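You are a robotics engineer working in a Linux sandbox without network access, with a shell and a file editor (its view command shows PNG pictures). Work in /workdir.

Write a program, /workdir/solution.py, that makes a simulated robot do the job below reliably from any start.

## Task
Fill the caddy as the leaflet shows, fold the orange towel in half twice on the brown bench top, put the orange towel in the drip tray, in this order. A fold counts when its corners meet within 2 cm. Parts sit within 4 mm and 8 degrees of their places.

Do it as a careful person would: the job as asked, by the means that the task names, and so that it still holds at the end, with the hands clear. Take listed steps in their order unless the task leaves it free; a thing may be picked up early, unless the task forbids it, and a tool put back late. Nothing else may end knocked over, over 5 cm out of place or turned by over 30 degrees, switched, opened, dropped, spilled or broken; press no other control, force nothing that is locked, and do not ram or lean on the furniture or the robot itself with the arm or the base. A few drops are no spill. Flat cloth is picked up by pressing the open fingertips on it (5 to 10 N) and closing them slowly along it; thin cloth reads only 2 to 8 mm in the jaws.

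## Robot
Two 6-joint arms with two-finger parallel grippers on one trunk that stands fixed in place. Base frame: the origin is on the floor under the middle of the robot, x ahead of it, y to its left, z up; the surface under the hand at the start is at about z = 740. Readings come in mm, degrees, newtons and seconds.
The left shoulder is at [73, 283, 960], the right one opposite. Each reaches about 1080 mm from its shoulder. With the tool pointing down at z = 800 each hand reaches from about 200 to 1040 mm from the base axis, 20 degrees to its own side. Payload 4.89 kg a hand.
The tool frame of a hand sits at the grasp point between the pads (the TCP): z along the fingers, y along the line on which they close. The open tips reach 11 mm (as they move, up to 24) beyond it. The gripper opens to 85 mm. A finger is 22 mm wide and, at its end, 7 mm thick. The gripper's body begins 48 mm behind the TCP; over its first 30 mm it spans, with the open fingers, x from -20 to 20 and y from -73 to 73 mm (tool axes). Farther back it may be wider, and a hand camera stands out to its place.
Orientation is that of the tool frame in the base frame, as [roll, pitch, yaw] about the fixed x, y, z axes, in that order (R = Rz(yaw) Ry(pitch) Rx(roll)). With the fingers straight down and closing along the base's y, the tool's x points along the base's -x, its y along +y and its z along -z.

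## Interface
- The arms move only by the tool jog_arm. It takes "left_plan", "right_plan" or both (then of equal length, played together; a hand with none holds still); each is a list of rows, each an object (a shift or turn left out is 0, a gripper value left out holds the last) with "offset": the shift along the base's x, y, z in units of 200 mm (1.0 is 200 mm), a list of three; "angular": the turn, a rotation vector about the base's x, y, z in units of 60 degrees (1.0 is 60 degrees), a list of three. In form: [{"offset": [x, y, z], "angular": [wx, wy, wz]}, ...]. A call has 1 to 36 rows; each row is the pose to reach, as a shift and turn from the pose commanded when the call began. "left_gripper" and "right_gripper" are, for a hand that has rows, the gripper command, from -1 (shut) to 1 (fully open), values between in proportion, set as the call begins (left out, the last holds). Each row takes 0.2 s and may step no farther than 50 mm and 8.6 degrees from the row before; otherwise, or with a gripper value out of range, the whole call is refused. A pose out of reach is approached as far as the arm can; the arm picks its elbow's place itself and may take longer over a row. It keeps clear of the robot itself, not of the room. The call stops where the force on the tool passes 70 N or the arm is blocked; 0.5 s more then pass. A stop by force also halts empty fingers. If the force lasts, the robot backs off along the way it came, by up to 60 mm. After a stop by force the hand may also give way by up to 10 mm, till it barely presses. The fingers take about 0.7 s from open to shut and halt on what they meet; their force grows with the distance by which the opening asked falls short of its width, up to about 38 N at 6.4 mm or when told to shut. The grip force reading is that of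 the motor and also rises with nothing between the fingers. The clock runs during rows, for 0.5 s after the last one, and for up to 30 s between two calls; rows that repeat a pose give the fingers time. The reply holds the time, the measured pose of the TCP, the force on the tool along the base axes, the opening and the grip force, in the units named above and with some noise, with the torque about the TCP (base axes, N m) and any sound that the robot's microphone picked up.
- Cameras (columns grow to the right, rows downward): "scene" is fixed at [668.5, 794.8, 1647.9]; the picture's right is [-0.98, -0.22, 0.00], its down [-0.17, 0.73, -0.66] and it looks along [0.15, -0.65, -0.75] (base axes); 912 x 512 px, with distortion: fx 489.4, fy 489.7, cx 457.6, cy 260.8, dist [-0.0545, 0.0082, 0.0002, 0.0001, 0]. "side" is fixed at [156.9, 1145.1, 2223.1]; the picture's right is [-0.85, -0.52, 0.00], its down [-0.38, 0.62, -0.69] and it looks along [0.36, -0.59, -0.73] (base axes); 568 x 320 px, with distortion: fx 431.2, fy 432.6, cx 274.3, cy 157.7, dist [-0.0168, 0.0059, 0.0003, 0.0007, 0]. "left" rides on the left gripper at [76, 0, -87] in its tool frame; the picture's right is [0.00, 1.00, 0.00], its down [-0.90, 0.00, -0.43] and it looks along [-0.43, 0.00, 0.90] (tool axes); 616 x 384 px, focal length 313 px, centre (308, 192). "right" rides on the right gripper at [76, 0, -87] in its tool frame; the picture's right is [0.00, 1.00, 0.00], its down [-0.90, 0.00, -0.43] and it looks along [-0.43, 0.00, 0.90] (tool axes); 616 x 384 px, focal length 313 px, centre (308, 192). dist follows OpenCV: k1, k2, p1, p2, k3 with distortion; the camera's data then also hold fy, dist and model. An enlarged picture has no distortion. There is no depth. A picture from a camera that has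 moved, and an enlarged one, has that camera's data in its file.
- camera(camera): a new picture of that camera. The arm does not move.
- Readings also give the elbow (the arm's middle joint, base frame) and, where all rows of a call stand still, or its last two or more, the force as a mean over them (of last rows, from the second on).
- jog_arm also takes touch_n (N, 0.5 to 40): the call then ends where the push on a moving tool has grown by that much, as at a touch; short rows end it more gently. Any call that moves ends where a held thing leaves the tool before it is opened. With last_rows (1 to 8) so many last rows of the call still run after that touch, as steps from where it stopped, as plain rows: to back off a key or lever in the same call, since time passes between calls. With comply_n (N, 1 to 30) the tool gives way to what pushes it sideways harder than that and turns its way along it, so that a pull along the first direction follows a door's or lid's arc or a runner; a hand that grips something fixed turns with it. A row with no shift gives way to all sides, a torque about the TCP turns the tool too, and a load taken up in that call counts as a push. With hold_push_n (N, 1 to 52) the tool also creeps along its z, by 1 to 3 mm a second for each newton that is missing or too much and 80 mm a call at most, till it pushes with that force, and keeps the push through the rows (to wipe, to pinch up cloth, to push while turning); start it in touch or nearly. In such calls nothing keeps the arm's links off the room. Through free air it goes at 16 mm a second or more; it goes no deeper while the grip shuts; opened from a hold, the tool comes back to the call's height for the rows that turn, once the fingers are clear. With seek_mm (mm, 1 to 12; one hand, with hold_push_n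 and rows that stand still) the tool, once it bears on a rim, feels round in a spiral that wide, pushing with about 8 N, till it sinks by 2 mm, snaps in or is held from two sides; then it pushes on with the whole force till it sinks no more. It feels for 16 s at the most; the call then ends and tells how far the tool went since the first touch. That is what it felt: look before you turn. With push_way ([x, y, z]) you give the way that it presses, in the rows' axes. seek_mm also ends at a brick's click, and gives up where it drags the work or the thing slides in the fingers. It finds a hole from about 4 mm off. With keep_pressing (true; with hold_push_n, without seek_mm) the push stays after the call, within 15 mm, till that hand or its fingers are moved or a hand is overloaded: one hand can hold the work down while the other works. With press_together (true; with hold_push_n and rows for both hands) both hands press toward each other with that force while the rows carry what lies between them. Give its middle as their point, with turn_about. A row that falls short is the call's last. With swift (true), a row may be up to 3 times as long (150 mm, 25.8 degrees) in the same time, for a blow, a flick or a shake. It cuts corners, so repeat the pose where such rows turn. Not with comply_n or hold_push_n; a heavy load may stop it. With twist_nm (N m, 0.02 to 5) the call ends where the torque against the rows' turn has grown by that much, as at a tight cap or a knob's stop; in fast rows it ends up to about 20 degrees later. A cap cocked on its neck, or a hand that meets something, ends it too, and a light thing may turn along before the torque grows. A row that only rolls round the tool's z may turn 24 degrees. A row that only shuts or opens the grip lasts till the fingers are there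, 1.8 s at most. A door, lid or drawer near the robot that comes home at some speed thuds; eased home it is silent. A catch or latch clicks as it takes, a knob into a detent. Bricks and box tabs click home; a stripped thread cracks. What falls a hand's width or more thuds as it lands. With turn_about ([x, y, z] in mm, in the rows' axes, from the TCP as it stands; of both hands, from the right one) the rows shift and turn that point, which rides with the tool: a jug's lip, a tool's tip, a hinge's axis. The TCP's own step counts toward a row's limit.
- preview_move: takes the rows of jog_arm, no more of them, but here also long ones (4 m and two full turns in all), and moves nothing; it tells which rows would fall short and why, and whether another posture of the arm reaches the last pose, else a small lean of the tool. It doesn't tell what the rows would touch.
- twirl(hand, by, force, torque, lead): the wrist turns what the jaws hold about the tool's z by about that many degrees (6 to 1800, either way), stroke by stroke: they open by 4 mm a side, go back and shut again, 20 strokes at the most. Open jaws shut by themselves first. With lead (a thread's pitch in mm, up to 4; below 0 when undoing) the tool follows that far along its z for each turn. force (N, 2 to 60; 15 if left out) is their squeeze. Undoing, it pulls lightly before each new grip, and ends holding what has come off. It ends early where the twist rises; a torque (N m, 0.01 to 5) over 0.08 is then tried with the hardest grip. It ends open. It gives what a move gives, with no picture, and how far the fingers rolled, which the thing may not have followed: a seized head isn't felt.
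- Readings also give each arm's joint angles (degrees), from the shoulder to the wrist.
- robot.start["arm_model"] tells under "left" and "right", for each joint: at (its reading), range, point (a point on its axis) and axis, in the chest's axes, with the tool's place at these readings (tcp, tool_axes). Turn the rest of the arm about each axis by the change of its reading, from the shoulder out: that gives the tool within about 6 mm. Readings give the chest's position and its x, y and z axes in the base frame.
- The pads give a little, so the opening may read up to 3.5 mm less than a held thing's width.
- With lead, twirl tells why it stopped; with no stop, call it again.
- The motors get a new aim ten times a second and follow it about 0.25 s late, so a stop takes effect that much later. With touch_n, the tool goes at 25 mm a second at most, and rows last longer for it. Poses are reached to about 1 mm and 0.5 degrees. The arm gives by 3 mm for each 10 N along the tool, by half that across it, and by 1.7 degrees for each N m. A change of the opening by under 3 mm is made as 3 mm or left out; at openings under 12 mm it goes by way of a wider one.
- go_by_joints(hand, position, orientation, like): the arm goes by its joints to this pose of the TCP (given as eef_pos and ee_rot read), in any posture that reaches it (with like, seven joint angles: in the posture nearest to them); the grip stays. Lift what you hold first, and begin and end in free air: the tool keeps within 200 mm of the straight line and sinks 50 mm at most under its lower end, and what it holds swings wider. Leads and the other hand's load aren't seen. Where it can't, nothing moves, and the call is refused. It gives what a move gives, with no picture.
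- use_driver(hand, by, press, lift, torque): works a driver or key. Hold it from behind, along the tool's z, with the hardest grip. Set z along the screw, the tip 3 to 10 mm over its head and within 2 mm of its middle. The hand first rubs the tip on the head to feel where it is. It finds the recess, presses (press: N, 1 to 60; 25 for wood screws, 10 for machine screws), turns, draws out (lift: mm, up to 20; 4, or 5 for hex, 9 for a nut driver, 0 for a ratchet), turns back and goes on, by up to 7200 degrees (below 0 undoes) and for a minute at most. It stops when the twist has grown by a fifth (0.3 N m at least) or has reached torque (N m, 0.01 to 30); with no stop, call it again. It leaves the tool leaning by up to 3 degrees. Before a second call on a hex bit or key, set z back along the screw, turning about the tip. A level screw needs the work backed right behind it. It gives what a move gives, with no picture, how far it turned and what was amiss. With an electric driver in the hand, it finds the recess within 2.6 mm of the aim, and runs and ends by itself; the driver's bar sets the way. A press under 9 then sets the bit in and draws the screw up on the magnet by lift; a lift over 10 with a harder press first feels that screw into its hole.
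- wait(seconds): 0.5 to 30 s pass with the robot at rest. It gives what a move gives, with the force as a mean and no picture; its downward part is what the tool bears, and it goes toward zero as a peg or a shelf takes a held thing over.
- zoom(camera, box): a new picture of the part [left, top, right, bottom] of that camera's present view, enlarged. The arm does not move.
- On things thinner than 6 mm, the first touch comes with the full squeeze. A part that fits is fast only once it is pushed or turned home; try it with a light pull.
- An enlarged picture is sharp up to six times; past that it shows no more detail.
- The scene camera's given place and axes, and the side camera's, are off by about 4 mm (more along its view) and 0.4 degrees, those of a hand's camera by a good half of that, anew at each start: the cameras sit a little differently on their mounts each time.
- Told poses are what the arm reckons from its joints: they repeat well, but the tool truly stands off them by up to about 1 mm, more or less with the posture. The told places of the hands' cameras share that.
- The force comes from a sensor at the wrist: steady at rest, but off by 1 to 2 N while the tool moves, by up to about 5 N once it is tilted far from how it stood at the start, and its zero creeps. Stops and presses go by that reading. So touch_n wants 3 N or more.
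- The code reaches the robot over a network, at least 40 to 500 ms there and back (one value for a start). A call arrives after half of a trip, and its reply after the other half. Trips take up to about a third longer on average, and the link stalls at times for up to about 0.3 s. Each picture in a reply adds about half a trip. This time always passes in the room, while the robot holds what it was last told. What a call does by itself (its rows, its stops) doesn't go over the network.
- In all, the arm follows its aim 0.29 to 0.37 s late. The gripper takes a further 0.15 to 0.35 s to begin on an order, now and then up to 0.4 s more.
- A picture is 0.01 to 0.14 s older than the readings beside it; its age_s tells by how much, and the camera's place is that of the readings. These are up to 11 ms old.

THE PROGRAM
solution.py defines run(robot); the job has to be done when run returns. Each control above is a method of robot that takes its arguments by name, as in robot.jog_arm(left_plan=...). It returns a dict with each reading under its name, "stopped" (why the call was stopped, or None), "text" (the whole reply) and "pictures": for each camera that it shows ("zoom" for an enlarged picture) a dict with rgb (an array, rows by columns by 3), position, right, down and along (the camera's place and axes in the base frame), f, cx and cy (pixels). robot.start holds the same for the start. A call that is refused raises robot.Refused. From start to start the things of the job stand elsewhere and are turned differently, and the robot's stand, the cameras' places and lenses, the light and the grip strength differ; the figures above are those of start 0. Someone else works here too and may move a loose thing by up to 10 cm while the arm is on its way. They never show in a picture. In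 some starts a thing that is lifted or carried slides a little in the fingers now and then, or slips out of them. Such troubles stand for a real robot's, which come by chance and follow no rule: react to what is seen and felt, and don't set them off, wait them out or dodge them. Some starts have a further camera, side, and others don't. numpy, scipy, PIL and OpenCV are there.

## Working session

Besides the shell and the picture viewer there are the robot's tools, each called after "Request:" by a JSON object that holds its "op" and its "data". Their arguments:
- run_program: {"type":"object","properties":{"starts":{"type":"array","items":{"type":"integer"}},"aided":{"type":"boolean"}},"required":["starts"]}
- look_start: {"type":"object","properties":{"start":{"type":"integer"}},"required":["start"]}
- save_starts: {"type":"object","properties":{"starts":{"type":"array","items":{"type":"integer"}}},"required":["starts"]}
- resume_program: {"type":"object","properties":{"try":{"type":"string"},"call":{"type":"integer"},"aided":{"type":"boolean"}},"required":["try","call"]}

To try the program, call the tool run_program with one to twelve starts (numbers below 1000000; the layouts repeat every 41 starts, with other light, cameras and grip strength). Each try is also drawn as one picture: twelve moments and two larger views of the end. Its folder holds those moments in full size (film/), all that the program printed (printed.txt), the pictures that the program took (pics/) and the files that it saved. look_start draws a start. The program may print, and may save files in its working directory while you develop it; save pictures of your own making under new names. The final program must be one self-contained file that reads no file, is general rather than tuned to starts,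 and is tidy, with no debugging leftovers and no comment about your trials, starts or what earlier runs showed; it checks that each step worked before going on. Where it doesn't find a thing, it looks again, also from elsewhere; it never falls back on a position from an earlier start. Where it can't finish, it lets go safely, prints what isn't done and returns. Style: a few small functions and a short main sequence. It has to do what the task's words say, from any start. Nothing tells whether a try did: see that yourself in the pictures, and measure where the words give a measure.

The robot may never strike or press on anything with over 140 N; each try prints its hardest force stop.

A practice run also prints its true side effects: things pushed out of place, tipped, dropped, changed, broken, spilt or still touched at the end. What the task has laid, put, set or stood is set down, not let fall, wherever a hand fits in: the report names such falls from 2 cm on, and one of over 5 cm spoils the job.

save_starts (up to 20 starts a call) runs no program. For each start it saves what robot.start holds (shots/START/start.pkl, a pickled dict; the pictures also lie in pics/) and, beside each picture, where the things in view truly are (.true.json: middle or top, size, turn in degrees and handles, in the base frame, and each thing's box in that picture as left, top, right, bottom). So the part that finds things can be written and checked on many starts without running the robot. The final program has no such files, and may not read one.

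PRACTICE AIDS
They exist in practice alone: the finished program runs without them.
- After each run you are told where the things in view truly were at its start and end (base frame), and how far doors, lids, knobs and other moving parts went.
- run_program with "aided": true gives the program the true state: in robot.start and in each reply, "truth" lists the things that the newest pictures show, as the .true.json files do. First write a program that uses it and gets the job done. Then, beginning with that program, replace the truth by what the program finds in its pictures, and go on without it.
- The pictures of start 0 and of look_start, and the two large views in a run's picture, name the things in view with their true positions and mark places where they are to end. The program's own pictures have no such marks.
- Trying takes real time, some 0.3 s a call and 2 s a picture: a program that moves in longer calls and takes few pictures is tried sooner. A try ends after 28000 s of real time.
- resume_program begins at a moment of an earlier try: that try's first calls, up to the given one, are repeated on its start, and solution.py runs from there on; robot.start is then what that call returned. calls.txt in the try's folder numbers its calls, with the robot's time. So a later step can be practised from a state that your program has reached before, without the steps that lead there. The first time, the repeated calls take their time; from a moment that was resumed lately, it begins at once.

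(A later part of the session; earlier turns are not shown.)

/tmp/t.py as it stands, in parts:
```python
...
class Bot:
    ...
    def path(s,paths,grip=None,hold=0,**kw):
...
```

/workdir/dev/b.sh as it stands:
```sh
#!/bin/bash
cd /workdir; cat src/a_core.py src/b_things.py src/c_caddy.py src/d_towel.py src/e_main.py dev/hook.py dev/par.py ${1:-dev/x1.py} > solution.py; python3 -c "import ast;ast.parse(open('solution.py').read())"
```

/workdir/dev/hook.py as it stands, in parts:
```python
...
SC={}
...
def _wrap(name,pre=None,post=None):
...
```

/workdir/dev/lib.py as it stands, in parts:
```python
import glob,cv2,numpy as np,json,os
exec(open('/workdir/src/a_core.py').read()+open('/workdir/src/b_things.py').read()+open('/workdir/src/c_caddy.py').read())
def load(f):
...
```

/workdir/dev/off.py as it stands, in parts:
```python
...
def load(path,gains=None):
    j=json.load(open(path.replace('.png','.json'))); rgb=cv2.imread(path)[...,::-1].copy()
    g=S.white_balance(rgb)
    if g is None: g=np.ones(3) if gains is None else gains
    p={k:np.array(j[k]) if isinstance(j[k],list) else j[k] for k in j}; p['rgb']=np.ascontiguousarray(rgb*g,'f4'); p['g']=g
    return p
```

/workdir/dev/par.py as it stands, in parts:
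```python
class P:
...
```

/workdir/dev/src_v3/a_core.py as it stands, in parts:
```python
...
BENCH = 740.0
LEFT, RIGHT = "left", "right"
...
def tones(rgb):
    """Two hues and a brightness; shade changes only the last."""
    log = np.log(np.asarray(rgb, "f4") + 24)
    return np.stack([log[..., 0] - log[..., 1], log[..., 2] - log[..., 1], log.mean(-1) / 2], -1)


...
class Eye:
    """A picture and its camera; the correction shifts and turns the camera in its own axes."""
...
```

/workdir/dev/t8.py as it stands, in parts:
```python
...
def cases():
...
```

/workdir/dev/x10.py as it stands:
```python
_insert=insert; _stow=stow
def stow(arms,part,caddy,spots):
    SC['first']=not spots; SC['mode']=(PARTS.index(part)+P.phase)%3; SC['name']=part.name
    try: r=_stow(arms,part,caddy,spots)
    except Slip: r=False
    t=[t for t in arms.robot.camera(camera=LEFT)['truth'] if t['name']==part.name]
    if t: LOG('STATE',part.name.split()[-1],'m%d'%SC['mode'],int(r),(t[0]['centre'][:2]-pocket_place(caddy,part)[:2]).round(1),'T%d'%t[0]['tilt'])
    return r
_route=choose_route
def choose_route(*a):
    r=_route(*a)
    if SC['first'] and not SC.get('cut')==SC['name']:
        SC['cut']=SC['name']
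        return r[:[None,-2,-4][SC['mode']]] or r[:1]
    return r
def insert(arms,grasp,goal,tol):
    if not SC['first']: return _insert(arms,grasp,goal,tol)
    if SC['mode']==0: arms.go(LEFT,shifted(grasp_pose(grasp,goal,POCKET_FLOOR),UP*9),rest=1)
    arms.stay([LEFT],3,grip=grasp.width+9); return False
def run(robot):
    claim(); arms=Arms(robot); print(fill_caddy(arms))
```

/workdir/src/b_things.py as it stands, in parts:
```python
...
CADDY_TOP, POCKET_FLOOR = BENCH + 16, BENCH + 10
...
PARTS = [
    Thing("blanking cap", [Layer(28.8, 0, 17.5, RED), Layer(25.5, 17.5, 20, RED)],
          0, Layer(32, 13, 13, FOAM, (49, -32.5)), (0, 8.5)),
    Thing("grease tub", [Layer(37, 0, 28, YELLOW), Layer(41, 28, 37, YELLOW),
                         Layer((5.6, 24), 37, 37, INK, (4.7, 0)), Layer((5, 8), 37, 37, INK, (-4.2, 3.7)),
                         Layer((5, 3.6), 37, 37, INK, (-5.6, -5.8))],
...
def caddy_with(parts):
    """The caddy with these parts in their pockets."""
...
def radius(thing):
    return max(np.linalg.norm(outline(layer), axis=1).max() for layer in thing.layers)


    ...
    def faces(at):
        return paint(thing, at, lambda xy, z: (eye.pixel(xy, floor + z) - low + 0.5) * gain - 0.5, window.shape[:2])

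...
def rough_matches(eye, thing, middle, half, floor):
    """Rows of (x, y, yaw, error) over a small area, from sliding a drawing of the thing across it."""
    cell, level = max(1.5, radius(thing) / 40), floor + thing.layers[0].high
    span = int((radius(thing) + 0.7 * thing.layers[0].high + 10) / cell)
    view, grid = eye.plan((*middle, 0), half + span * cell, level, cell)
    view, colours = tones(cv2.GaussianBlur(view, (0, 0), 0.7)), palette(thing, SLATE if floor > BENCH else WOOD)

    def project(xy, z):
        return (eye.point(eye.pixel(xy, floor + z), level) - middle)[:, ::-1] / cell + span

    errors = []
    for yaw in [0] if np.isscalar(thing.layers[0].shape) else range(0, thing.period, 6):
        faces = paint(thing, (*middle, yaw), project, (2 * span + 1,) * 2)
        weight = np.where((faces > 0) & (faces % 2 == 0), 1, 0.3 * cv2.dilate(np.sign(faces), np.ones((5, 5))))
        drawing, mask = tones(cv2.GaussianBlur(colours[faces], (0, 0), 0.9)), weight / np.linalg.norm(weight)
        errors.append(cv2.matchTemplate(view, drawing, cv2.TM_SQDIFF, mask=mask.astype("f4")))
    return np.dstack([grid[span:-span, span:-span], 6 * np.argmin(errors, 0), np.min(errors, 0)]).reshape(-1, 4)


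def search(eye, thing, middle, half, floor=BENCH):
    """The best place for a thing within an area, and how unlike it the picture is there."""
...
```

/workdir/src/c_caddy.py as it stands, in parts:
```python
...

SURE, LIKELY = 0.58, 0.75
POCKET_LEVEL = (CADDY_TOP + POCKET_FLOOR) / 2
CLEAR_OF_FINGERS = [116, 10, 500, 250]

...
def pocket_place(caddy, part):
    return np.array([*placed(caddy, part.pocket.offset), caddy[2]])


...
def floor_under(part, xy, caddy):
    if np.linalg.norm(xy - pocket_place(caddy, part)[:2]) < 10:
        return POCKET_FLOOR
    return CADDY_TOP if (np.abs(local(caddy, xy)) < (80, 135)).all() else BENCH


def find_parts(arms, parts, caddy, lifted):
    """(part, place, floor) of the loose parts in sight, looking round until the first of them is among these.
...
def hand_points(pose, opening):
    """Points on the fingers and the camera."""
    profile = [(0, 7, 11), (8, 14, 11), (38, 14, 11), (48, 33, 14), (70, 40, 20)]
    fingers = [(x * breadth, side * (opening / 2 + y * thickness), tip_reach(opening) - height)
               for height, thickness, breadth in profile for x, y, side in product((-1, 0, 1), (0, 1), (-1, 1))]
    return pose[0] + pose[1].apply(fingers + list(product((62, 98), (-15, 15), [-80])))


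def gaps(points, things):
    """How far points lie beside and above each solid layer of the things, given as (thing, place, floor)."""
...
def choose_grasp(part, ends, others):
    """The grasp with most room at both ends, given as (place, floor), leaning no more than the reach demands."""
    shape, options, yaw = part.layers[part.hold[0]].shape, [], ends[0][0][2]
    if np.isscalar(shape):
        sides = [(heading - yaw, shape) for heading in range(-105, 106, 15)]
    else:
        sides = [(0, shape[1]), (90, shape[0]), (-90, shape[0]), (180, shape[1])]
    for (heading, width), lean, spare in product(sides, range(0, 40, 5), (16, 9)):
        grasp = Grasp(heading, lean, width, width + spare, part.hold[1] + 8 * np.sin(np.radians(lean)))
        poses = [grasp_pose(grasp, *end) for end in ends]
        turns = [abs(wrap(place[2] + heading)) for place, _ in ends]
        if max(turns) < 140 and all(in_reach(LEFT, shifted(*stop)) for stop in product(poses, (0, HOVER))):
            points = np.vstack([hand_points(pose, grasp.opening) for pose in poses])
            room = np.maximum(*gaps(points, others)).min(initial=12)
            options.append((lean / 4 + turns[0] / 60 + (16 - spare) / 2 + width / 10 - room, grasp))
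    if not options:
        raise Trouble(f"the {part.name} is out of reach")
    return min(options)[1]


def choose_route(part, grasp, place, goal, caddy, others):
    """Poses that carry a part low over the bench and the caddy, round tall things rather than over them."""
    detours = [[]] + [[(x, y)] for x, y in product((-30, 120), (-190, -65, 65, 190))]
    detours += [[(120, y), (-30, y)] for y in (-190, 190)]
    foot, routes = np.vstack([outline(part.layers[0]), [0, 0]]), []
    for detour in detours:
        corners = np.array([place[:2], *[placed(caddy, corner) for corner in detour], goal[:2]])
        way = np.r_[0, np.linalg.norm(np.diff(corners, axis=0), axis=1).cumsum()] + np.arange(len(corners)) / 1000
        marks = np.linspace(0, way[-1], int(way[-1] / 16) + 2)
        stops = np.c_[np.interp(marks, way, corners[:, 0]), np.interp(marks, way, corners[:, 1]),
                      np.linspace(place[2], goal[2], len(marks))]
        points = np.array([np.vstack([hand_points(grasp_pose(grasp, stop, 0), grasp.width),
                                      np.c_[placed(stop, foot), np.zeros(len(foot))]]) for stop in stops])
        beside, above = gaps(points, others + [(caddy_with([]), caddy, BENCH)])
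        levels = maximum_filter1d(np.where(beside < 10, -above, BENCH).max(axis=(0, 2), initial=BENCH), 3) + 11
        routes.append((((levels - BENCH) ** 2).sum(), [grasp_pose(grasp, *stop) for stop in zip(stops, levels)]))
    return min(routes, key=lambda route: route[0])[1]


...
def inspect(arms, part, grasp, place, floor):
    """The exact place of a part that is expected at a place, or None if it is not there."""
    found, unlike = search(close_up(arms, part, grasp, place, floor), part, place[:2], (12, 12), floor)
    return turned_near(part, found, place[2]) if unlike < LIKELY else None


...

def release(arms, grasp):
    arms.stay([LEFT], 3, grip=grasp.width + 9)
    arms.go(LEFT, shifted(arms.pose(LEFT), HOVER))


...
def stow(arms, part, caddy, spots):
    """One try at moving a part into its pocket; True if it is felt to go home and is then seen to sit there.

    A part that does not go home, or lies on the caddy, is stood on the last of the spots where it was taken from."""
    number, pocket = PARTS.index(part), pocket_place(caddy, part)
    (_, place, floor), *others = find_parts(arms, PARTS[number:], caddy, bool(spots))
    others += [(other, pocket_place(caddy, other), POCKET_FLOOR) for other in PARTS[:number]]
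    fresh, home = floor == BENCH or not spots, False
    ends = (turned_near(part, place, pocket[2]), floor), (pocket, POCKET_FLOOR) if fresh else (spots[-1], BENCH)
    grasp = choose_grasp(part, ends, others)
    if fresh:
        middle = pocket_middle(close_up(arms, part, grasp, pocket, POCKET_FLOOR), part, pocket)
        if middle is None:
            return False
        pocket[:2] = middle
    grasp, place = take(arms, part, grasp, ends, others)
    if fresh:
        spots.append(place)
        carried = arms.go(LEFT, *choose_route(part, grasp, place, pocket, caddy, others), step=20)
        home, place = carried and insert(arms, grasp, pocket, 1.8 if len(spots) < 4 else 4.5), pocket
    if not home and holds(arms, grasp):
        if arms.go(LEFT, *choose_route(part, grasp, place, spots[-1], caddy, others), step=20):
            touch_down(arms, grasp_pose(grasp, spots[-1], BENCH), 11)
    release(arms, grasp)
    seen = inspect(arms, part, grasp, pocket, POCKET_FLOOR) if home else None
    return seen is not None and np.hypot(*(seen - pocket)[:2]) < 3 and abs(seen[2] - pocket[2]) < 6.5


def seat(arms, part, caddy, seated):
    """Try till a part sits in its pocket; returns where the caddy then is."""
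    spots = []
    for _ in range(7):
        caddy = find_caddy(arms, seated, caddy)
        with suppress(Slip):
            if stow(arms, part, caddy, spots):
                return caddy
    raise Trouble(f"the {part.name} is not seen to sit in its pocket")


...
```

```bash
cd /workdir && python3 - <<'F'
p='src/b_things.py'; s=open(p).read()
s=s.replace('''        drawing, mask = tones(cv2.GaussianBlur(colours[faces], (0, 0), 0.9)), weight / np.linalg.norm(weight)
''','''        weight /= np.bincount(faces.ravel())[faces] ** 0.17
        drawing, mask = tones(cv2.GaussianBlur(colours[faces], (0, 0), 0.9)), weight / np.linalg.norm(weight)
''')
s=s.replace("span = int((radius(thing) + 0.7 * thing.layers[0].high + 10) / cell)","span = int((radius(thing) + 0.7 * thing.layers[0].high + 5) / cell)")
open(p,'w').write(s)

p='src/c_caddy.py'; s=open(p).read()
s=s.replace("SURE, LIKELY = 0.58, 0.75","SURE, LIKELY = 0.58, 0.85").replace("CLEAR_OF_FINGERS = [116, 10, 500, 250]","CLEAR_OF_FINGERS = [124, 0, 492, 229]")
s=s.replace("< (80, 135)).all() else BENCH","< (85, 140)).all() else BENCH")
open(p,'w').write(s)
F
cat > dev/t9.py <<'F'
exec(open('/workdir/dev/t8.py').read().split("V=eval")[0])
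def one(c):
    f,m,T=c; eye=Eye(load(f)); out={}
    for k,p in enumerate(PARTS):
        if p.name in T:
            t=time.time(); pl,u=search(eye,p,m,(170,250)); out[k]=(np.hypot(*(pl[:2]-T[p.name])),u,time.time()-t)
    L=sorted(glob.glob(os.path.dirname(f)+'/*_left.png'))
    t=time.time(); pl,u=search(Eye(load(L[1])),caddy_with([]),(730,370),(110,130)); out[8]=(np.hypot(*(pl[:2]-(710,370)))+abs(pl[2]),u,time.time()-t)
    return out
C=cases()[int(sys.argv[1])::2]; R=Pool(2).map(one,C)
for k in range(9):
    r=np.array([x[k] for x in R if k in x]); print((PARTS+[caddy_with([])])[k].name,'dist max %.1f'%r[:,0].max(),'unlike med %.2f top'%np.median(r[:,1]),np.sort(r[:,1])[-4:].round(2),'t %.1f'%r[:,2].mean())
F
export OMP_NUM_THREADS=1 OPENBLAS_NUM_THREADS=1; time timeout 570 python3 dev/t9.py 0
```

```text
blanking cap dist max 6.1 unlike med 0.33 top [0.43 0.43 0.47 0.53] t 0.4
grease tub dist max 6.6 unlike med 0.23 top [0.29 0.31 0.32 0.41] t 0.9
mains filter dist max 6.6 unlike med 0.30 top [0.41 0.43 0.44 0.49] t 0.8
thermostat dist max 6.3 unlike med 0.21 top [0.24 0.25 0.25 0.25] t 0.6
sealed bearing dist max 5.7 unlike med 0.15 top [0.17 0.18 0.19 0.19] t 0.3
door catch dist max 6.2 unlike med 0.17 top [0.18 0.19 0.19 0.23] t 4.2
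motor brush dist max 6.3 unlike med 0.35 top [0.43 0.44 0.46 0.79] t 3.6
tape reel dist max 5.9 unlike med 0.12 top [0.14 0.14 0.15 0.15] t 0.3
caddy dist max 5.7 unlike med 0.25 top [0.27 0.28 0.28 0.3 ] t 1.0
real	2m35.987s
user	4m56.259s
sys	0m0.333s
```

```bash
cd /workdir && python3 - <<'F'
p='src/c_caddy.py'; s=open(p).read()
s=s.replace('''    """The grasp with most room at both ends, given as (place, floor), leaning no more than the reach demands."""
''','''    """The grasp with most room at both ends, given as (place, floor), leaning no more than the reach demands.

    The first of the others is the caddy, which is in the way only of a grasp on the bench."""
''')
s=s.replace('''            points = np.vstack([hand_points(pose, grasp.opening) for pose in poses])
            room = np.maximum(*gaps(points, others)).min(initial=12)
''','''            room = min(np.maximum(*gaps(hand_points(pose, grasp.opening), others[floor > BENCH:])).min(initial=12)
                       for pose, (_, floor) in zip(poses, ends))
''')
s=s.replace("gaps(points, others + [(caddy_with([]), caddy, BENCH)])","gaps(points, others)")
s=s.replace('''    (_, place, floor), *others = find_parts(arms, PARTS[number:], caddy, bool(spots))
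    others += [(other, pocket_place(caddy, other), POCKET_FLOOR) for other in PARTS[:number]]
''','''    (_, place, floor), *loose = find_parts(arms, PARTS[number:], caddy, bool(spots))
    others = [(caddy_with([]), caddy, BENCH), *loose]
    others += [(other, pocket_place(caddy, other), POCKET_FLOOR) for other in PARTS[:number]]
''')
old=s[s.index("    release(arms, grasp)\n    seen = inspect"):s.index("def seat(")]
new='''    held_at = arms.pose(LEFT)
    release(arms, grasp)
    return home and confirm(arms, part, grasp, pocket, held_at)


'''
s=s.replace(old,new)
s=s.replace('''def stow(arms''','''def confirm(arms, part, grasp, pocket, held_at):
    """True if a part is seen to sit in its pocket.

    It was midway between the fingers, so its place in the picture also tells the camera's sideways error."""
    seen = inspect(arms, part, grasp, pocket, POCKET_FLOOR)
    if seen is None or np.hypot(*(seen - pocket)[:2]) > 3 or abs(seen[2] - pocket[2]) > 6.5:
        return False
    arms.correction[LEFT][0] -= 0.7 * (seen - held_at[0])[:2] @ held_at[1].apply([0, 1, 0])[:2]
    return True


def stow(arms''')
s=s.replace("    for _ in range(7):\n        caddy = find_caddy","    for _ in range(9):\n        caddy = find_caddy")
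open(p,'w').write(s)
p='dev/hook.py'; s=open(p).read()
s+="_wrap('confirm',post=lambda r,a,*x:['confirm',r,round(float(a.correction[LEFT][0]),2)])\n"; open(p,'w').write(s)
p='dev/x10.py'; s=open(p).read()
s=s.replace("SC['first']=not spots; SC['mode']=(PARTS.index(part)+P.phase)%3;","SC['first']=not spots and PARTS.index(part) in P.drop; SC['mode']=P.drop.get(PARTS.index(part),9);")
open(p,'w').write(s)
F
dev/b.sh dev/x10.py; dev/q.sh "drop={4:2,5:1,6:2}" "drop={4:2,5:2,6:0}" "drop={0:2,3:2,6:2,7:2}" "drop={4:1,5:1,6:1}"
```

```text
(no output)
```

Request:
{"op": "run_program", "data": {"starts": [293,311,330,339], "aided": true}}

```text
start 293: the program ran to its end; ended at 855 s after 424 calls; force stops 0; side effects: none; picture: runs/122_start293/film.png
truly, at the start (base frame, mm): mains filter middle [953.0, 240.0, 767.0], turned -86.0 degrees; grease tub middle [858.0, 524.0, 759.0], turned -100.0 degrees; blanking cap middle [855.0, 265.0, 750.0], turned -56.0 degrees; door catch middle [961.0, 319.0, 754.0], turned -106.0 degrees; sealed bearing middle [844.0, 357.0, 747.0], turned -83.0 degrees; thermostat middle [937.0, 534.0, 755.0], turned -95.0 degrees; tape reel middle [919.0, 437.0, 748.0], turned -85.0 degrees; motor brush middle [897.0, 368.0, 754.0], turned -87.0 degrees; orange towel middle [805.0, -15.0, 744.0], its own corners [[671.0, -225.0, 743.0], [944.0, -225.0, 743.0], [953.0, 192.0, 743.0], [657.0, 194.0, 744.0]], 99% lying open; brown bench top top [960.0, 0.0, 740.0], turned -90.0 degrees; drip top [768.0, -381.0, 744.0], turned -96.0 degrees; spares caddy middle [710.0, 370.0, 748.0], turned -90.0 degrees; drip tray middle [768.0, -381.0, 752.0], turned -96.0 degrees
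truly, at the end (base frame, mm): mains filter middle [758.0, 468.0, 777.0], turned -90.0 degrees; grease tub middle [757.0, 403.0, 768.0], turned -90.0 degrees; blanking cap middle [758.0, 337.0, 760.0], turned -69.0 degrees; door catch middle [758.0, 272.0, 764.0], turned -90.0 degrees; sealed bearing middle [679.0, 468.0, 757.0], turned -79.0 degrees; thermostat middle [679.0, 403.0, 765.0], turned -91.0 degrees; tape reel middle [679.0, 338.0, 758.0], turned -91.0 degrees; motor brush middle [680.0, 272.0, 764.0], turned -90.0 degrees; orange towel middle [805.0, -15.0, 744.0], its own corners [[671.0, -225.0, 743.0], [944.0, -225.0, 743.0], [953.0, 192.0, 743.0], [657.0, 194.0, 744.0]], 99% lying open; brown bench top top [960.0, 0.0, 740.0], turned -90.0 degrees; drip top [768.0, -381.0, 744.0], turned -96.0 degrees; spares caddy middle [709.0, 370.0, 748.0], turned -90.0 degrees; drip tray middle [768.0, -381.0, 752.0], turned -96.0 degrees
[]

start 311: the program ran to its end; ended at 687 s after 356 calls; force stops 0; side effects: none; picture: runs/122_start311/film.png
truly, at the start (base frame, mm): mains filter middle [961.0, 246.0, 767.0], turned -66.0 degrees; grease tub middle [862.0, 505.0, 759.0], turned -100.0 degrees; blanking cap middle [849.0, 258.0, 750.0], turned -113.0 degrees; door catch middle [911.0, 252.0, 754.0], turned -101.0 degrees; sealed bearing middle [838.0, 347.0, 747.0], turned -86.0 degrees; thermostat middle [940.0, 506.0, 755.0], turned -90.0 degrees; tape reel middle [927.0, 335.0, 748.0], turned -116.0 degrees; motor brush middle [831.0, 434.0, 754.0], turned -91.0 degrees; orange towel middle [805.0, -15.0, 744.0], its own corners [[671.0, -225.0, 743.0], [944.0, -225.0, 743.0], [953.0, 192.0, 743.0], [657.0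, 194.0, 744.0]], 99% lying open; brown bench top top [960.0, 0.0, 740.0], turned -90.0 degrees; drip top [869.0, -403.0, 744.0], turned -106.0 degrees; spares caddy middle [710.0, 370.0, 748.0], turned -90.0 degrees; drip tray middle [869.0, -403.0, 752.0], turned -106.0 degrees
truly, at the end (base frame, mm): mains filter middle [758.0, 468.0, 777.0], turned -90.0 degrees; grease tub middle [758.0, 402.0, 768.0], turned -89.0 degrees; blanking cap middle [757.0, 338.0, 760.0], turned -114.0 degrees; door catch middle [759.0, 272.0, 764.0], turned -91.0 degrees; sealed bearing middle [680.0, 467.0, 757.0], turned -85.0 degrees; thermostat middle [680.0, 403.0, 765.0], turned -89.0 degrees; tape reel middle [680.0, 337.0, 758.0], turned -120.0 degrees; motor brush middle [681.0, 273.0, 764.0], turned -90.0 degrees; orange towel middle [805.0, -15.0, 744.0], its own corners [[671.0, -225.0, 743.0], [944.0, -225.0, 743.0], [953.0, 192.0, 743.0], [657.0, 194.0, 744.0]], 99% lying open; brown bench top top [960.0, 0.0, 740.0], turned -90.0 degrees; drip top [869.0, -403.0, 744.0], turned -106.0 degrees; spares caddy middle [710.0, 370.0, 748.0], turned -90.0 degrees; drip tray middle [869.0, -403.0, 752.0], turned -106.0 degrees
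[]

start 330: the program ran to its end; ended at 521 s after 257 calls; force stops 0; side effects: none; picture: runs/122_start330/film.png
truly, at the start (base frame, mm): mains filter middle [871.0, 218.0, 767.0], turned -57.0 degrees; grease tub middle [856.0, 482.0, 759.0], turned -77.0 degrees; blanking cap middle [942.0, 262.0, 750.0], turned -57.0 degrees; door catch middle [1003.0, 261.0, 754.0], turned -66.0 degrees; sealed bearing middle [852.0, 337.0, 747.0], turned -75.0 degrees; thermostat middle [1011.0, 439.0, 755.0], turned -83.0 degrees; tape reel middle [931.0, 340.0, 748.0], turned -81.0 degrees; motor brush middle [896.0, 409.0, 754.0], turned -99.0 degrees; orange towel middle [805.0, -15.0, 744.0], its own corners [[671.0, -225.0, 743.0], [944.0, -225.0, 743.0], [953.0, 192.0, 743.0], [657.0, 194.0, 744.0]], 99% lying open; brown bench top top [960.0, 0.0, 740.0], turned -90.0 degrees; drip top [850.0, -425.0, 744.0], turned -69.0 degrees; spares caddy middle [710.0, 370.0, 748.0], turned -90.0 degrees; drip tray middle [850.0, -425.0, 752.0], turned -69.0 degrees
truly, at the end (base frame, mm): mains filter middle [758.0, 467.0, 777.0], turned -90.0 degrees; grease tub middle [758.0, 403.0, 768.0], turned -89.0 degrees; blanking cap middle [758.0, 338.0, 760.0], turned -48.0 degrees; door catch middle [758.0, 273.0, 764.0], turned -90.0 degrees; sealed bearing middle [680.0, 468.0, 757.0], turned -75.0 degrees; thermostat middle [679.0, 403.0, 765.0], turned -90.0 degrees; tape reel middle [679.0, 338.0, 758.0], turned -81.0 degrees; motor brush middle [679.0, 273.0, 764.0], turned -90.0 degrees; orange towel middle [804.0, -16.0, 744.0], its own corners [[671.0, -225.0, 743.0], [944.0, -225.0, 743.0], [947.0, 193.0, 743.0], [653.0,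 188.0, 743.0]], 97% lying open; brown bench top top [960.0, 0.0, 740.0], turned -90.0 degrees; drip top [850.0, -425.0, 744.0], turned -69.0 degrees; spares caddy middle [710.0, 370.0, 748.0], turned -90.0 degrees; drip tray middle [850.0, -425.0, 752.0], turned -69.0 degrees
[]

start 339: the program ran to its end; ended at 511 s after 257 calls; force stops 0; side effects: none; picture: runs/122_start339/film.png
truly, at the start (base frame, mm): mains filter middle [926.0, 250.0, 767.0], turned -71.0 degrees; grease tub middle [873.0, 541.0, 759.0], turned -91.0 degrees; blanking cap middle [852.0, 268.0, 750.0], turned -107.0 degrees; door catch middle [996.0, 236.0, 754.0], turned -105.0 degrees; sealed bearing middle [837.0, 348.0, 747.0], turned -96.0 degrees; thermostat middle [930.0, 487.0, 755.0], turned -86.0 degrees; tape reel middle [984.0, 371.0, 748.0], turned -74.0 degrees; motor brush middle [873.0, 468.0, 754.0], turned -57.0 degrees; orange towel middle [805.0, -15.0, 744.0], its own corners [[671.0, -225.0, 743.0], [944.0, -225.0, 743.0], [953.0, 192.0, 743.0], [657.0, 194.0, 744.0]], 99% lying open; brown bench top top [960.0, 0.0, 740.0], turned -90.0 degrees; drip top [857.0, -420.0, 744.0], turned -76.0 degrees; spares caddy middle [710.0, 370.0, 748.0], turned -90.0 degrees
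truly, at the end (base frame, mm): mains filter middle [758.0, 468.0, 777.0], turned -90.0 degrees; grease tub middle [758.0, 402.0, 768.0], turned -89.0 degrees; blanking cap middle [758.0, 338.0, 760.0], turned -105.0 degrees; door catch middle [758.0, 273.0, 764.0], turned -90.0 degrees; sealed bearing middle [679.0, 469.0, 757.0], turned -99.0 degrees; thermostat middle [680.0, 403.0, 765.0], turned -89.0 degrees; tape reel middle [681.0, 338.0, 758.0], turned -73.0 degrees; motor brush middle [679.0, 272.0, 764.0], turned -89.0 degrees; orange towel middle [805.0, -15.0, 744.0], its own corners [[671.0, -225.0, 743.0], [944.0, -225.0, 743.0], [953.0, 192.0, 743.0], [657.0, 194.0, 744.0]], 99% lying open; brown bench top top [960.0, 0.0, 740.0], turned -90.0 degrees; drip top [857.0, -420.0, 744.0], turned -76.0 degrees; spares caddy middle [710.0, 370.0, 748.0], turned -90.0 degrees
[]
```

```bash
cd /workdir; rm -f jobs/*; cat dev/final.sh; dev/final.sh; wc solution.py; grep -n "LOG\|P\.[a-z]" solution.py | head
```

```text
#!/bin/bash
cd /workdir; python3 - <<'F'
parts=[open(f'src/{n}.py').read().strip('\n') for n in ('a_core','b_things','c_caddy','d_towel','e_main')]
s='\n\n\n'.join(parts)+'\n'; open('solution.py','w').write(s)
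import ast,re; t=ast.parse(s)
names=[n.name for n in ast.walk(t) if isinstance(n,(ast.FunctionDef,ast.ClassDef))]+re.findall(r'\b[A-Z][A-Z_]{2,}\b',s)
print('lines',s.count('\n'),'long',[i+1 for i,l in enumerate(s.split('\n')) if len(l)>120],'unused',{n for n in names if len(re.findall(r'\b'+n+r'\b',s))<2})
F
lines 1014 long [] unused {'TM_SQDIFF', 'run', 'MORPH_CLOSE', 'RETR_EXTERNAL', 'CHAIN_APPROX_NONE', 'INTER_LINEAR'}
 1014  6171 48190 solution.py
928:    free = STRIP.sides[1] - depth
```

```bash
cd /workdir; cat src/a_core.py src/b_things.py
```

```text
"""Fill the spares caddy, fold the orange towel twice and lay it in the drip tray.

Lengths are in mm and angles in degrees, in the base frame. A pose is (TCP position, rotation);
the place of a thing is (x, y, yaw).
"""
from collections import namedtuple
from contextlib import suppress
from itertools import product

import cv2
import numpy as np
from scipy.ndimage import maximum_filter1d
from scipy.optimize import least_squares
from scipy.spatial.transform import Rotation

BENCH = 740.0
LEFT, RIGHT = "left", "right"
UP = np.array([0.0, 0.0, 1.0])
WOOD = (140, 110, 75)


class Trouble(Exception):
    """A step did not work."""


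class Slip(Trouble):
    """A step did not work, but may be tried again."""


# ---------------------------------------------------------------- geometry

def about(axis, angle):
    return Rotation.from_euler(axis, angle, degrees=True)


def wrap(angle, period=360):
    return (angle + period / 2) % period - period / 2


def placed(place, points):
    """Points given in a thing's own axes, in the base frame."""
    cos, sin = np.cos(np.radians(place[2])), np.sin(np.radians(place[2]))
    return np.asarray(points, float) @ [[cos, sin], [-sin, cos]] + place[:2]


def local(place, points):
    """Points given in the base frame, in a thing's own axes."""
    return placed((0, 0, -place[2]), np.asarray(points, float) - place[:2])


def tip_reach(opening):
    """How far the fingertips stand beyond the TCP."""
    return np.interp(opening, [0, 12, 25, 40, 55, 70, 85], [23.9, 24.6, 24.2, 22.5, 20, 16.2, 11.1])


def tips_at(point, heading=0, lean=0, roll=0, opening=0):
    """The pose with the fingertips at a point, leaning from straight down toward a heading.

    With roll 0 the fingers close across the heading and the camera is behind them."""
    rotation = about("z", heading) * about("y", -lean) * about("z", roll) * about("y", 180)
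    return np.asarray(point, float) - rotation.apply(UP) * tip_reach(opening), rotation


def shifted(pose, shift):
    return pose[0] + shift, pose[1]


def between(start, end, share):
    """A pose part of the way along, with the fingertips on a straight line."""
    tips = [position + rotation.apply(UP) * tip_reach(0) for position, rotation in (start, end)]
    rotation = Rotation.from_rotvec((end[1] * start[1].inv()).as_rotvec() * share) * start[1]
    return tips[0] + (tips[1] - tips[0]) * share - rotation.apply(UP) * tip_reach(0), rotation


def in_reach(hand, pose):
    """Whether the arm gets to a pose with its elbow still a little bent."""
    fingers = pose[1].apply(UP)
    wrist = pose[0] - 242 * fingers - [60, 420 if hand == LEFT else -420, 960]
    out = wrist * [1, 1, 0] / np.hypot(*wrist[:2])
    link = np.cross(fingers, np.cross(UP, out))
    in_plane = out * np.sqrt(max(wrist[:2] @ wrist[:2] - 134 ** 2, 0)) + UP * wrist[2]
    return np.linalg.norm(in_plane - 100 * link / np.linalg.norm(link)) < 808


# ---------------------------------------------------------------- robot

def tones(rgb):
    """Two hues and a brightness; shade changes only the last."""
    log = np.log(np.asarray(rgb, "f4") + 24)
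    return np.stack([log[..., 0] - log[..., 1], log[..., 2] - log[..., 1], log.mean(-1) / 2], -1)


def white_balance(rgb):
    """The gains that give the bench its known colour, or None if little of it shows."""
    pixels = cv2.blur(rgb, (5, 5))[::4, ::4].reshape(-1, 3)
    hues, usual = tones(pixels)[:, :2], tones(WOOD)[:2]
    for tolerance in 0.19, 0.1, 0.07:
        wood = np.linalg.norm(hues - usual, axis=1) < tolerance
        if wood.mean() < 0.2:
            return None
        usual = np.median(hues[wood], axis=0)
    return WOOD / np.median(pixels[wood], axis=0)


class Eye:
    """A picture and its camera; the correction shifts and turns the camera in its own axes."""

    def __init__(self, picture, correction=np.zeros(6)):
        axes = np.array([picture["right"], picture["down"], picture["along"]])
        self.rgb = picture["rgb"]
        self.origin = picture["position"] + correction[:3] @ axes
        self.axes = Rotation.from_rotvec(correction[3:], degrees=True).as_matrix() @ axes
        self.focal, self.centre = picture["f"], np.array([picture["cx"], picture["cy"]])

    def pixel(self, xy, z):
        xy = np.asarray(xy, float)
        ray = (xy - self.origin[:2]) @ self.axes[:, :2].T + (z - self.origin[2]) * self.axes[:, 2]
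        return self.centre + self.focal * ray[..., :2] / np.maximum(ray[..., 2:], 1)

    def point(self, pixel, z):
        ray = (np.asarray(pixel) - self.centre) / self.focal @ self.axes[:2] + self.axes[2]
        return self.origin[:2] + ray[..., :2] * (z - self.origin[2]) / ray[..., 2:]

    def plan(self, place, half, z, cell=1.0):
        """The level z around a place as seen from straight above, and the xy of each cell."""
        steps = [np.arange(-h, h + cell / 2, cell) for h in half]
        grid = placed(place, np.stack(np.meshgrid(*steps, indexing="ij"), -1))
        return cv2.remap(self.rgb, self.pixel(grid, z).astype("f4"), None, cv2.INTER_LINEAR), grid


class Arms:
    """Moves both hands through poses and takes their pictures."""

    def __init__(self, robot):
        self.robot, self.reading, self.shut = robot, robot.start, set()
        self.correction = {LEFT: np.zeros(6), RIGHT: np.zeros(6)}
        self.gains = {LEFT: np.ones(3), RIGHT: np.ones(3)}

    def pose(self, hand):
        return np.array(self.reading[hand + "_eef_pos"]), about("xyz", self.reading[hand + "_ee_rot"])

    def opening(self, hand):
        return self.reading[hand + "_gripper_width"]

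    def play(self, rows, grip=None, **options):
        """Run rows of {hand: pose} in one call; True if it ran to its end."""
        for hand in rows[0]:
            position, rotation = self.pose(hand)
            options[hand + "_plan"] = [
                {"offset": list((row[hand][0] - position) / 200),
                 "angular": list((row[hand][1] * rotation.inv()).as_rotvec(degrees=True) / 60)} for row in rows]
            if grip is not None:
                options[hand + "_gripper"] = float(np.clip(grip / 42.5 - 1, -1, 1))
                (self.shut.discard if grip else self.shut.add)(hand)
        try:
            self.reading = self.robot.jog_arm(**options)
        except self.robot.Refused as refusal:
            raise Trouble(f"a move was refused: {refusal}") from refusal
        return not self.reading["stopped"] and "out of reach" not in self.reading["text"]

    def move(self, *stations, step=42, rest=0, **options):
        """Go through stations of {hand: pose}; True if nothing stopped the hands."""
        rows = [{hand: self.pose(hand) for hand in stations[0]}]
        for station in stations:
            start, count = rows[-1], 1
            for hand, (position, rotation) in station.items():
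                angle = np.degrees((rotation * start[hand][1].inv()).magnitude())
                count = max(count, np.linalg.norm(position - start[hand][0]) / step, angle / 7.5)
            shares = np.linspace(0, 1, int(np.ceil(count)) + 1)[1:]
            rows += [{hand: between(start[hand], station[hand], share) for hand in station} for share in shares]
        rows = rows[1:] + rows[-1:] * rest
        return all(self.play(rows[i:i + 36], **options) for i in range(0, len(rows), 36))

    def go(self, hand, *poses, **options):
        return self.move(*[{hand: pose} for pose in poses], **options)

    def stay(self, hands, rows=1, **options):
        return self.play([{hand: self.pose(hand) for hand in hands}] * rows, **options)

    def picture(self, hand, box=None):
        reply = self.robot.zoom(camera=hand, box=box) if box else self.robot.camera(camera=hand)
        picture = reply["pictures"]["zoom" if box else hand]
        gains = white_balance(np.ascontiguousarray(picture["rgb"]))
        if gains is not None:
            self.gains[hand] = gains
        return {**picture, "rgb": np.ascontiguousarray(picture["rgb"] * self.gains[hand], "f4")}

    def look(self, hand, pose, box=None, grip=None):
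        self.go(hand, pose, rest=1, grip=grip)
        return Eye(self.picture(hand, box), self.correction[hand])


# ---------------------------------------------------------------- rigid things and how they are found

# A layer is a disc (diameter) or a box (length, width), with its heights, colour and own offset.
Layer = namedtuple("Layer", "shape low high colour offset", defaults=[(0, 0)])
# period: turn after which it looks the same (0: any). hold: (layer gripped, height of the fingertips).
Thing = namedtuple("Thing", "name layers period pocket hold", defaults=[None, None])

SLATE, FOAM, HOLE, CLOTH = (80, 79, 77), (198, 91, 55), (62, 52, 35), (200, 90, 45)
RED, YELLOW, GREEN, BLUE = (190, 62, 51), (210, 165, 42), (61, 108, 70), (60, 100, 165)
BLACK, WHITE, STEEL, BRASS = (53, 51, 48), (232, 224, 200), (150, 141, 128), (138, 110, 50)
BEIGE, INK, FLANGE, CHROME = (168, 144, 102), (128, 104, 40), (115, 92, 32), (182, 176, 163)
SHADE = np.array([0.7, 0.6, 0.5])
CADDY_TOP, POCKET_FLOOR = BENCH + 16, BENCH + 10


def tabs(low, high):
    return [Layer((5.5, 1.3), low, high, BRASS, (0, side)) for side in (-5, 5)]


# In the order of the leaflet. Each pocket is given in the caddy's axes, x away from the reader of its labels.
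PARTS = [
    Thing("blanking cap", [Layer(28.8, 0, 17.5, RED), Layer(25.5, 17.5, 20, RED)],
          0, Layer(32, 13, 13, FOAM, (49, -32.5)), (0, 8.5)),
    Thing("grease tub", [Layer(37, 0, 28, YELLOW), Layer(41, 28, 37, YELLOW),
                         Layer((5.6, 24), 37, 37, INK, (4.7, 0)), Layer((5, 8), 37, 37, INK, (-4.2, 3.7)),
                         Layer((5, 3.6), 37, 37, INK, (-5.6, -5.8))],
          360, Layer(41, 13, 13, FOAM, (49, 32.5)), (1, 19)),
    Thing("mains filter", [Layer(25.3, 46, 46, CHROME), Layer(21.3, 46, 46, BLACK), *tabs(46, 54)],
          180, Layer(28, 13, 13, FOAM, (49, 97.5)), (0, 22)),
    Thing("thermostat", [Layer(31.5, 0, 5, FLANGE), Layer(24.8, 5, 21.7, GREEN), *tabs(21.7, 30)],
          180, Layer(35, 13, 13, FOAM, (-29.5, 32.5)), (1, 9)),
    Thing("sealed bearing", [Layer(47, 0, 14, STEEL), Layer(38.5, 14, 14, RED), Layer(27, 14, 14, STEEL),
                             Layer(19, 14, 14, HOLE)],
          0, Layer(50, 13, 13, FOAM, (-29.5, 97.5)), (0, 7)),
    Thing("door catch", [Layer((25.5, 49.5), 0, 21, BLACK), Layer((15.5, 23.5), 21, 28, WHITE),
                         Layer((3.4, 13.5), 28, 28, BLACK)],
          180, Layer((29, 53), 13, 13, FOAM, (49, -97.5)), (0, 10)),
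    Thing("motor brush", [Layer((16, 40), 0, 14, BEIGE), Layer((8, 23), 14, 22, BRASS), Layer((5, 20), 22, 28, BLACK)],
          180, Layer((19, 43), 13, 13, FOAM, (-29.5, -97.5)), (0, 7.5)),
    Thing("tape reel", [Layer(54.6, 0, 17, BLUE), Layer(47, 17, 17, WHITE), Layer(24, 17, 17, HOLE)],
          0, Layer(58, 13, 13, FOAM, (-29.5, -32.5)), (0, 8)),
]


def caddy_with(parts):
    """The caddy with these parts in their pockets."""
    layers = [Layer((160, 270), 0, CADDY_TOP - BENCH, SLATE)] + [part.pocket for part in PARTS if part not in parts]
    rise = POCKET_FLOOR - BENCH
    layers += [Layer(shape, low + rise, high + rise, colour, np.add(offset, part.pocket.offset))
               for part in parts for shape, low, high, colour, offset in part.layers]
    return Thing("caddy", layers, 360)


def outline(layer):
    if np.isscalar(layer.shape):
        angles = np.linspace(0, 2 * np.pi, 40, endpoint=False)
        return np.c_[np.cos(angles), np.sin(angles)] * layer.shape / 2 + layer.offset
    return np.array([[-1, -1], [1, -1], [1, 1], [-1, 1]]) * layer.shape / 2 + layer.offset


def radius(thing):
    return max(np.linalg.norm(outline(layer), axis=1).max() for layer in thing.layers)


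def palette(thing, ground):
    """The colour of the ground, then those of each layer's side and top."""
    return np.array([ground] + [c for layer in thing.layers for c in (layer.colour * SHADE, layer.colour)], "f4")


def paint(thing, place, project, size):
    """A map of the thing's faces, numbered as in its palette."""
    faces = np.zeros(size, "u1")
    for number, layer in enumerate(thing.layers):
        xy = placed(place, outline(layer))
        foot, top = [np.round(project(xy, z) * 16).astype("i4") for z in (layer.low, layer.high)]
        if layer.high > layer.low:
            cv2.fillConvexPoly(faces, cv2.convexHull(np.r_[foot, top]), 2 * number + 1, shift=4)
        cv2.fillConvexPoly(faces, top, 2 * number + 2, shift=4)
    return faces


def descend(cost, start, steps):
    best, lowest = np.array(start, float), cost(start)
    for scale in 1, 0.5, 0.25:
        moves = [sign * scale * move for move in np.diag(steps) if move.any() for sign in (1, -1)]
        for _ in range(12):
            value, index = min((cost(best + move), i) for i, move in enumerate(moves))
            if value >= lowest:
                break
            best, lowest = best + moves[index], value
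    return best


def fit(eye, thing, place, floor=BENCH):
    """Refine a place; also returns how unlike the thing the picture is there (0 alike, 1 bare ground)."""
    scale = eye.focal / np.linalg.norm(eye.origin - [*place[:2], floor])
    gain = np.clip(scale, 45 / radius(thing), 90 / radius(thing)) / scale
    rim = np.vstack([eye.pixel(placed(place, outline(layer)), floor + z)
                     for layer in thing.layers for z in (layer.low, layer.high)])
    low = np.maximum(rim.min(0) - 7 * scale, 0).astype(int)
    high = np.minimum(rim.max(0) + 7 * scale, eye.rgb.shape[1::-1]).astype(int)
    if (high - low).min() < 8:
        return place, np.inf
    window = cv2.GaussianBlur(eye.rgb[low[1]:high[1], low[0]:high[0]], (0, 0), 0.6 / min(gain, 1))
    window = tones(cv2.resize(window, None, fx=gain, fy=gain))

    def faces(at):
        return paint(thing, at, lambda xy, z: (eye.pixel(xy, floor + z) - low + 0.5) * gain - 0.5, window.shape[:2])

    def around(at, margin):
        return cv2.distanceTransform((faces(at) == 0).astype("u1"), cv2.DIST_L2, 3) < margin * scale * gain

    def unevenness(at):
        numbers = faces(at)[near]
        return -sum((np.bincount(numbers, tone) ** 2 / np.maximum(np.bincount(numbers), 1)).sum() for tone in seen.T)

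    def unlikeness(at):
        numbers = faces(at)
        expected = tones(cv2.GaussianBlur(palette(thing, ground)[numbers], (0, 0), max(gain, 1))[near])
        error, on_thing = seen - expected, numbers[near] > 0
        error[:, 2] -= np.clip(np.median(error[:, 2]), -0.25, 0.25)
        share = (error ** 2).sum(1) / max(min(expected.var(0).sum(), 2 * seen.var(0).sum()), 1e-3)
        return np.minimum(share, np.where(on_thing, 3, 0.8)).mean()

    surround = window[faces(place) == 0]
    ground = min((WOOD, SLATE, CLOTH), key=lambda colour: np.abs(surround - tones(colour)).sum())
    turn = min(4, 60 / radius(thing)) if thing.period else 0
    for cost, margin, steps in (unlikeness, 5, [2, 2, turn]), (unevenness, 3, [0.4, 0.4, turn / 2]):
        near = around(place, margin)
        if near.sum() < 50:
            return place, np.inf
        seen = window[near]
        if cost is unevenness and thing.period and np.isscalar(thing.layers[0].shape):
            place = min(([*place[:2], yaw] for yaw in np.arange(0, thing.period, 6)), key=unlikeness)
        place = descend(cost, place, steps)
    return np.array([*place[:2], wrap(place[2], thing.period or 360)]), unlikeness(place)


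def rough_matches(eye, thing, middle, half, floor):
    """Rows of (x, y, yaw, error) over a small area, from sliding a drawing of the thing across it."""
    cell, level = max(1.5, radius(thing) / 40), floor + thing.layers[0].high
    span = int((radius(thing) + 0.7 * thing.layers[0].high + 5) / cell)
    view, grid = eye.plan((*middle, 0), half + span * cell, level, cell)
    view, colours = tones(cv2.GaussianBlur(view, (0, 0), 0.7)), palette(thing, SLATE if floor > BENCH else WOOD)

    def project(xy, z):
        return (eye.point(eye.pixel(xy, floor + z), level) - middle)[:, ::-1] / cell + span

    errors = []
    for yaw in [0] if np.isscalar(thing.layers[0].shape) else range(0, thing.period, 6):
        faces = paint(thing, (*middle, yaw), project, (2 * span + 1,) * 2)
        weight = np.where((faces > 0) & (faces % 2 == 0), 1, 0.3 * cv2.dilate(np.sign(faces), np.ones((5, 5))))
        weight /= np.bincount(faces.ravel())[faces] ** 0.17
        drawing, mask = tones(cv2.GaussianBlur(colours[faces], (0, 0), 0.9)), weight / np.linalg.norm(weight)
        errors.append(cv2.matchTemplate(view, drawing, cv2.TM_SQDIFF, mask=mask.astype("f4")))
    return np.dstack([grid[span:-span, span:-span], 6 * np.argmin(errors, 0), np.min(errors, 0)]).reshape(-1, 4)


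def search(eye, thing, middle, half, floor=BENCH):
    """The best place for a thing within an area, and how unlike it the picture is there."""
    counts = np.ceil(np.divide(half, max(60, radius(thing))))
    tiles = product(*[m + h * (2 * np.arange(n) + 1 - n) / n for m, h, n in zip(middle, half, counts)])
    rough, results = np.vstack([rough_matches(eye, thing, tile, half / counts, floor) for tile in tiles]), []
    while len(rough) and len(results) < 6 and all(unlike > 0.48 for _, unlike in results):
        place = rough[rough[:, 3].argmin(), :3]
        results.append(fit(eye, thing, place, floor))
        rough = rough[np.linalg.norm(rough[:, :2] - place[:2], axis=1) > radius(thing) / 2]
    return min(results, key=lambda result: result[1])
```

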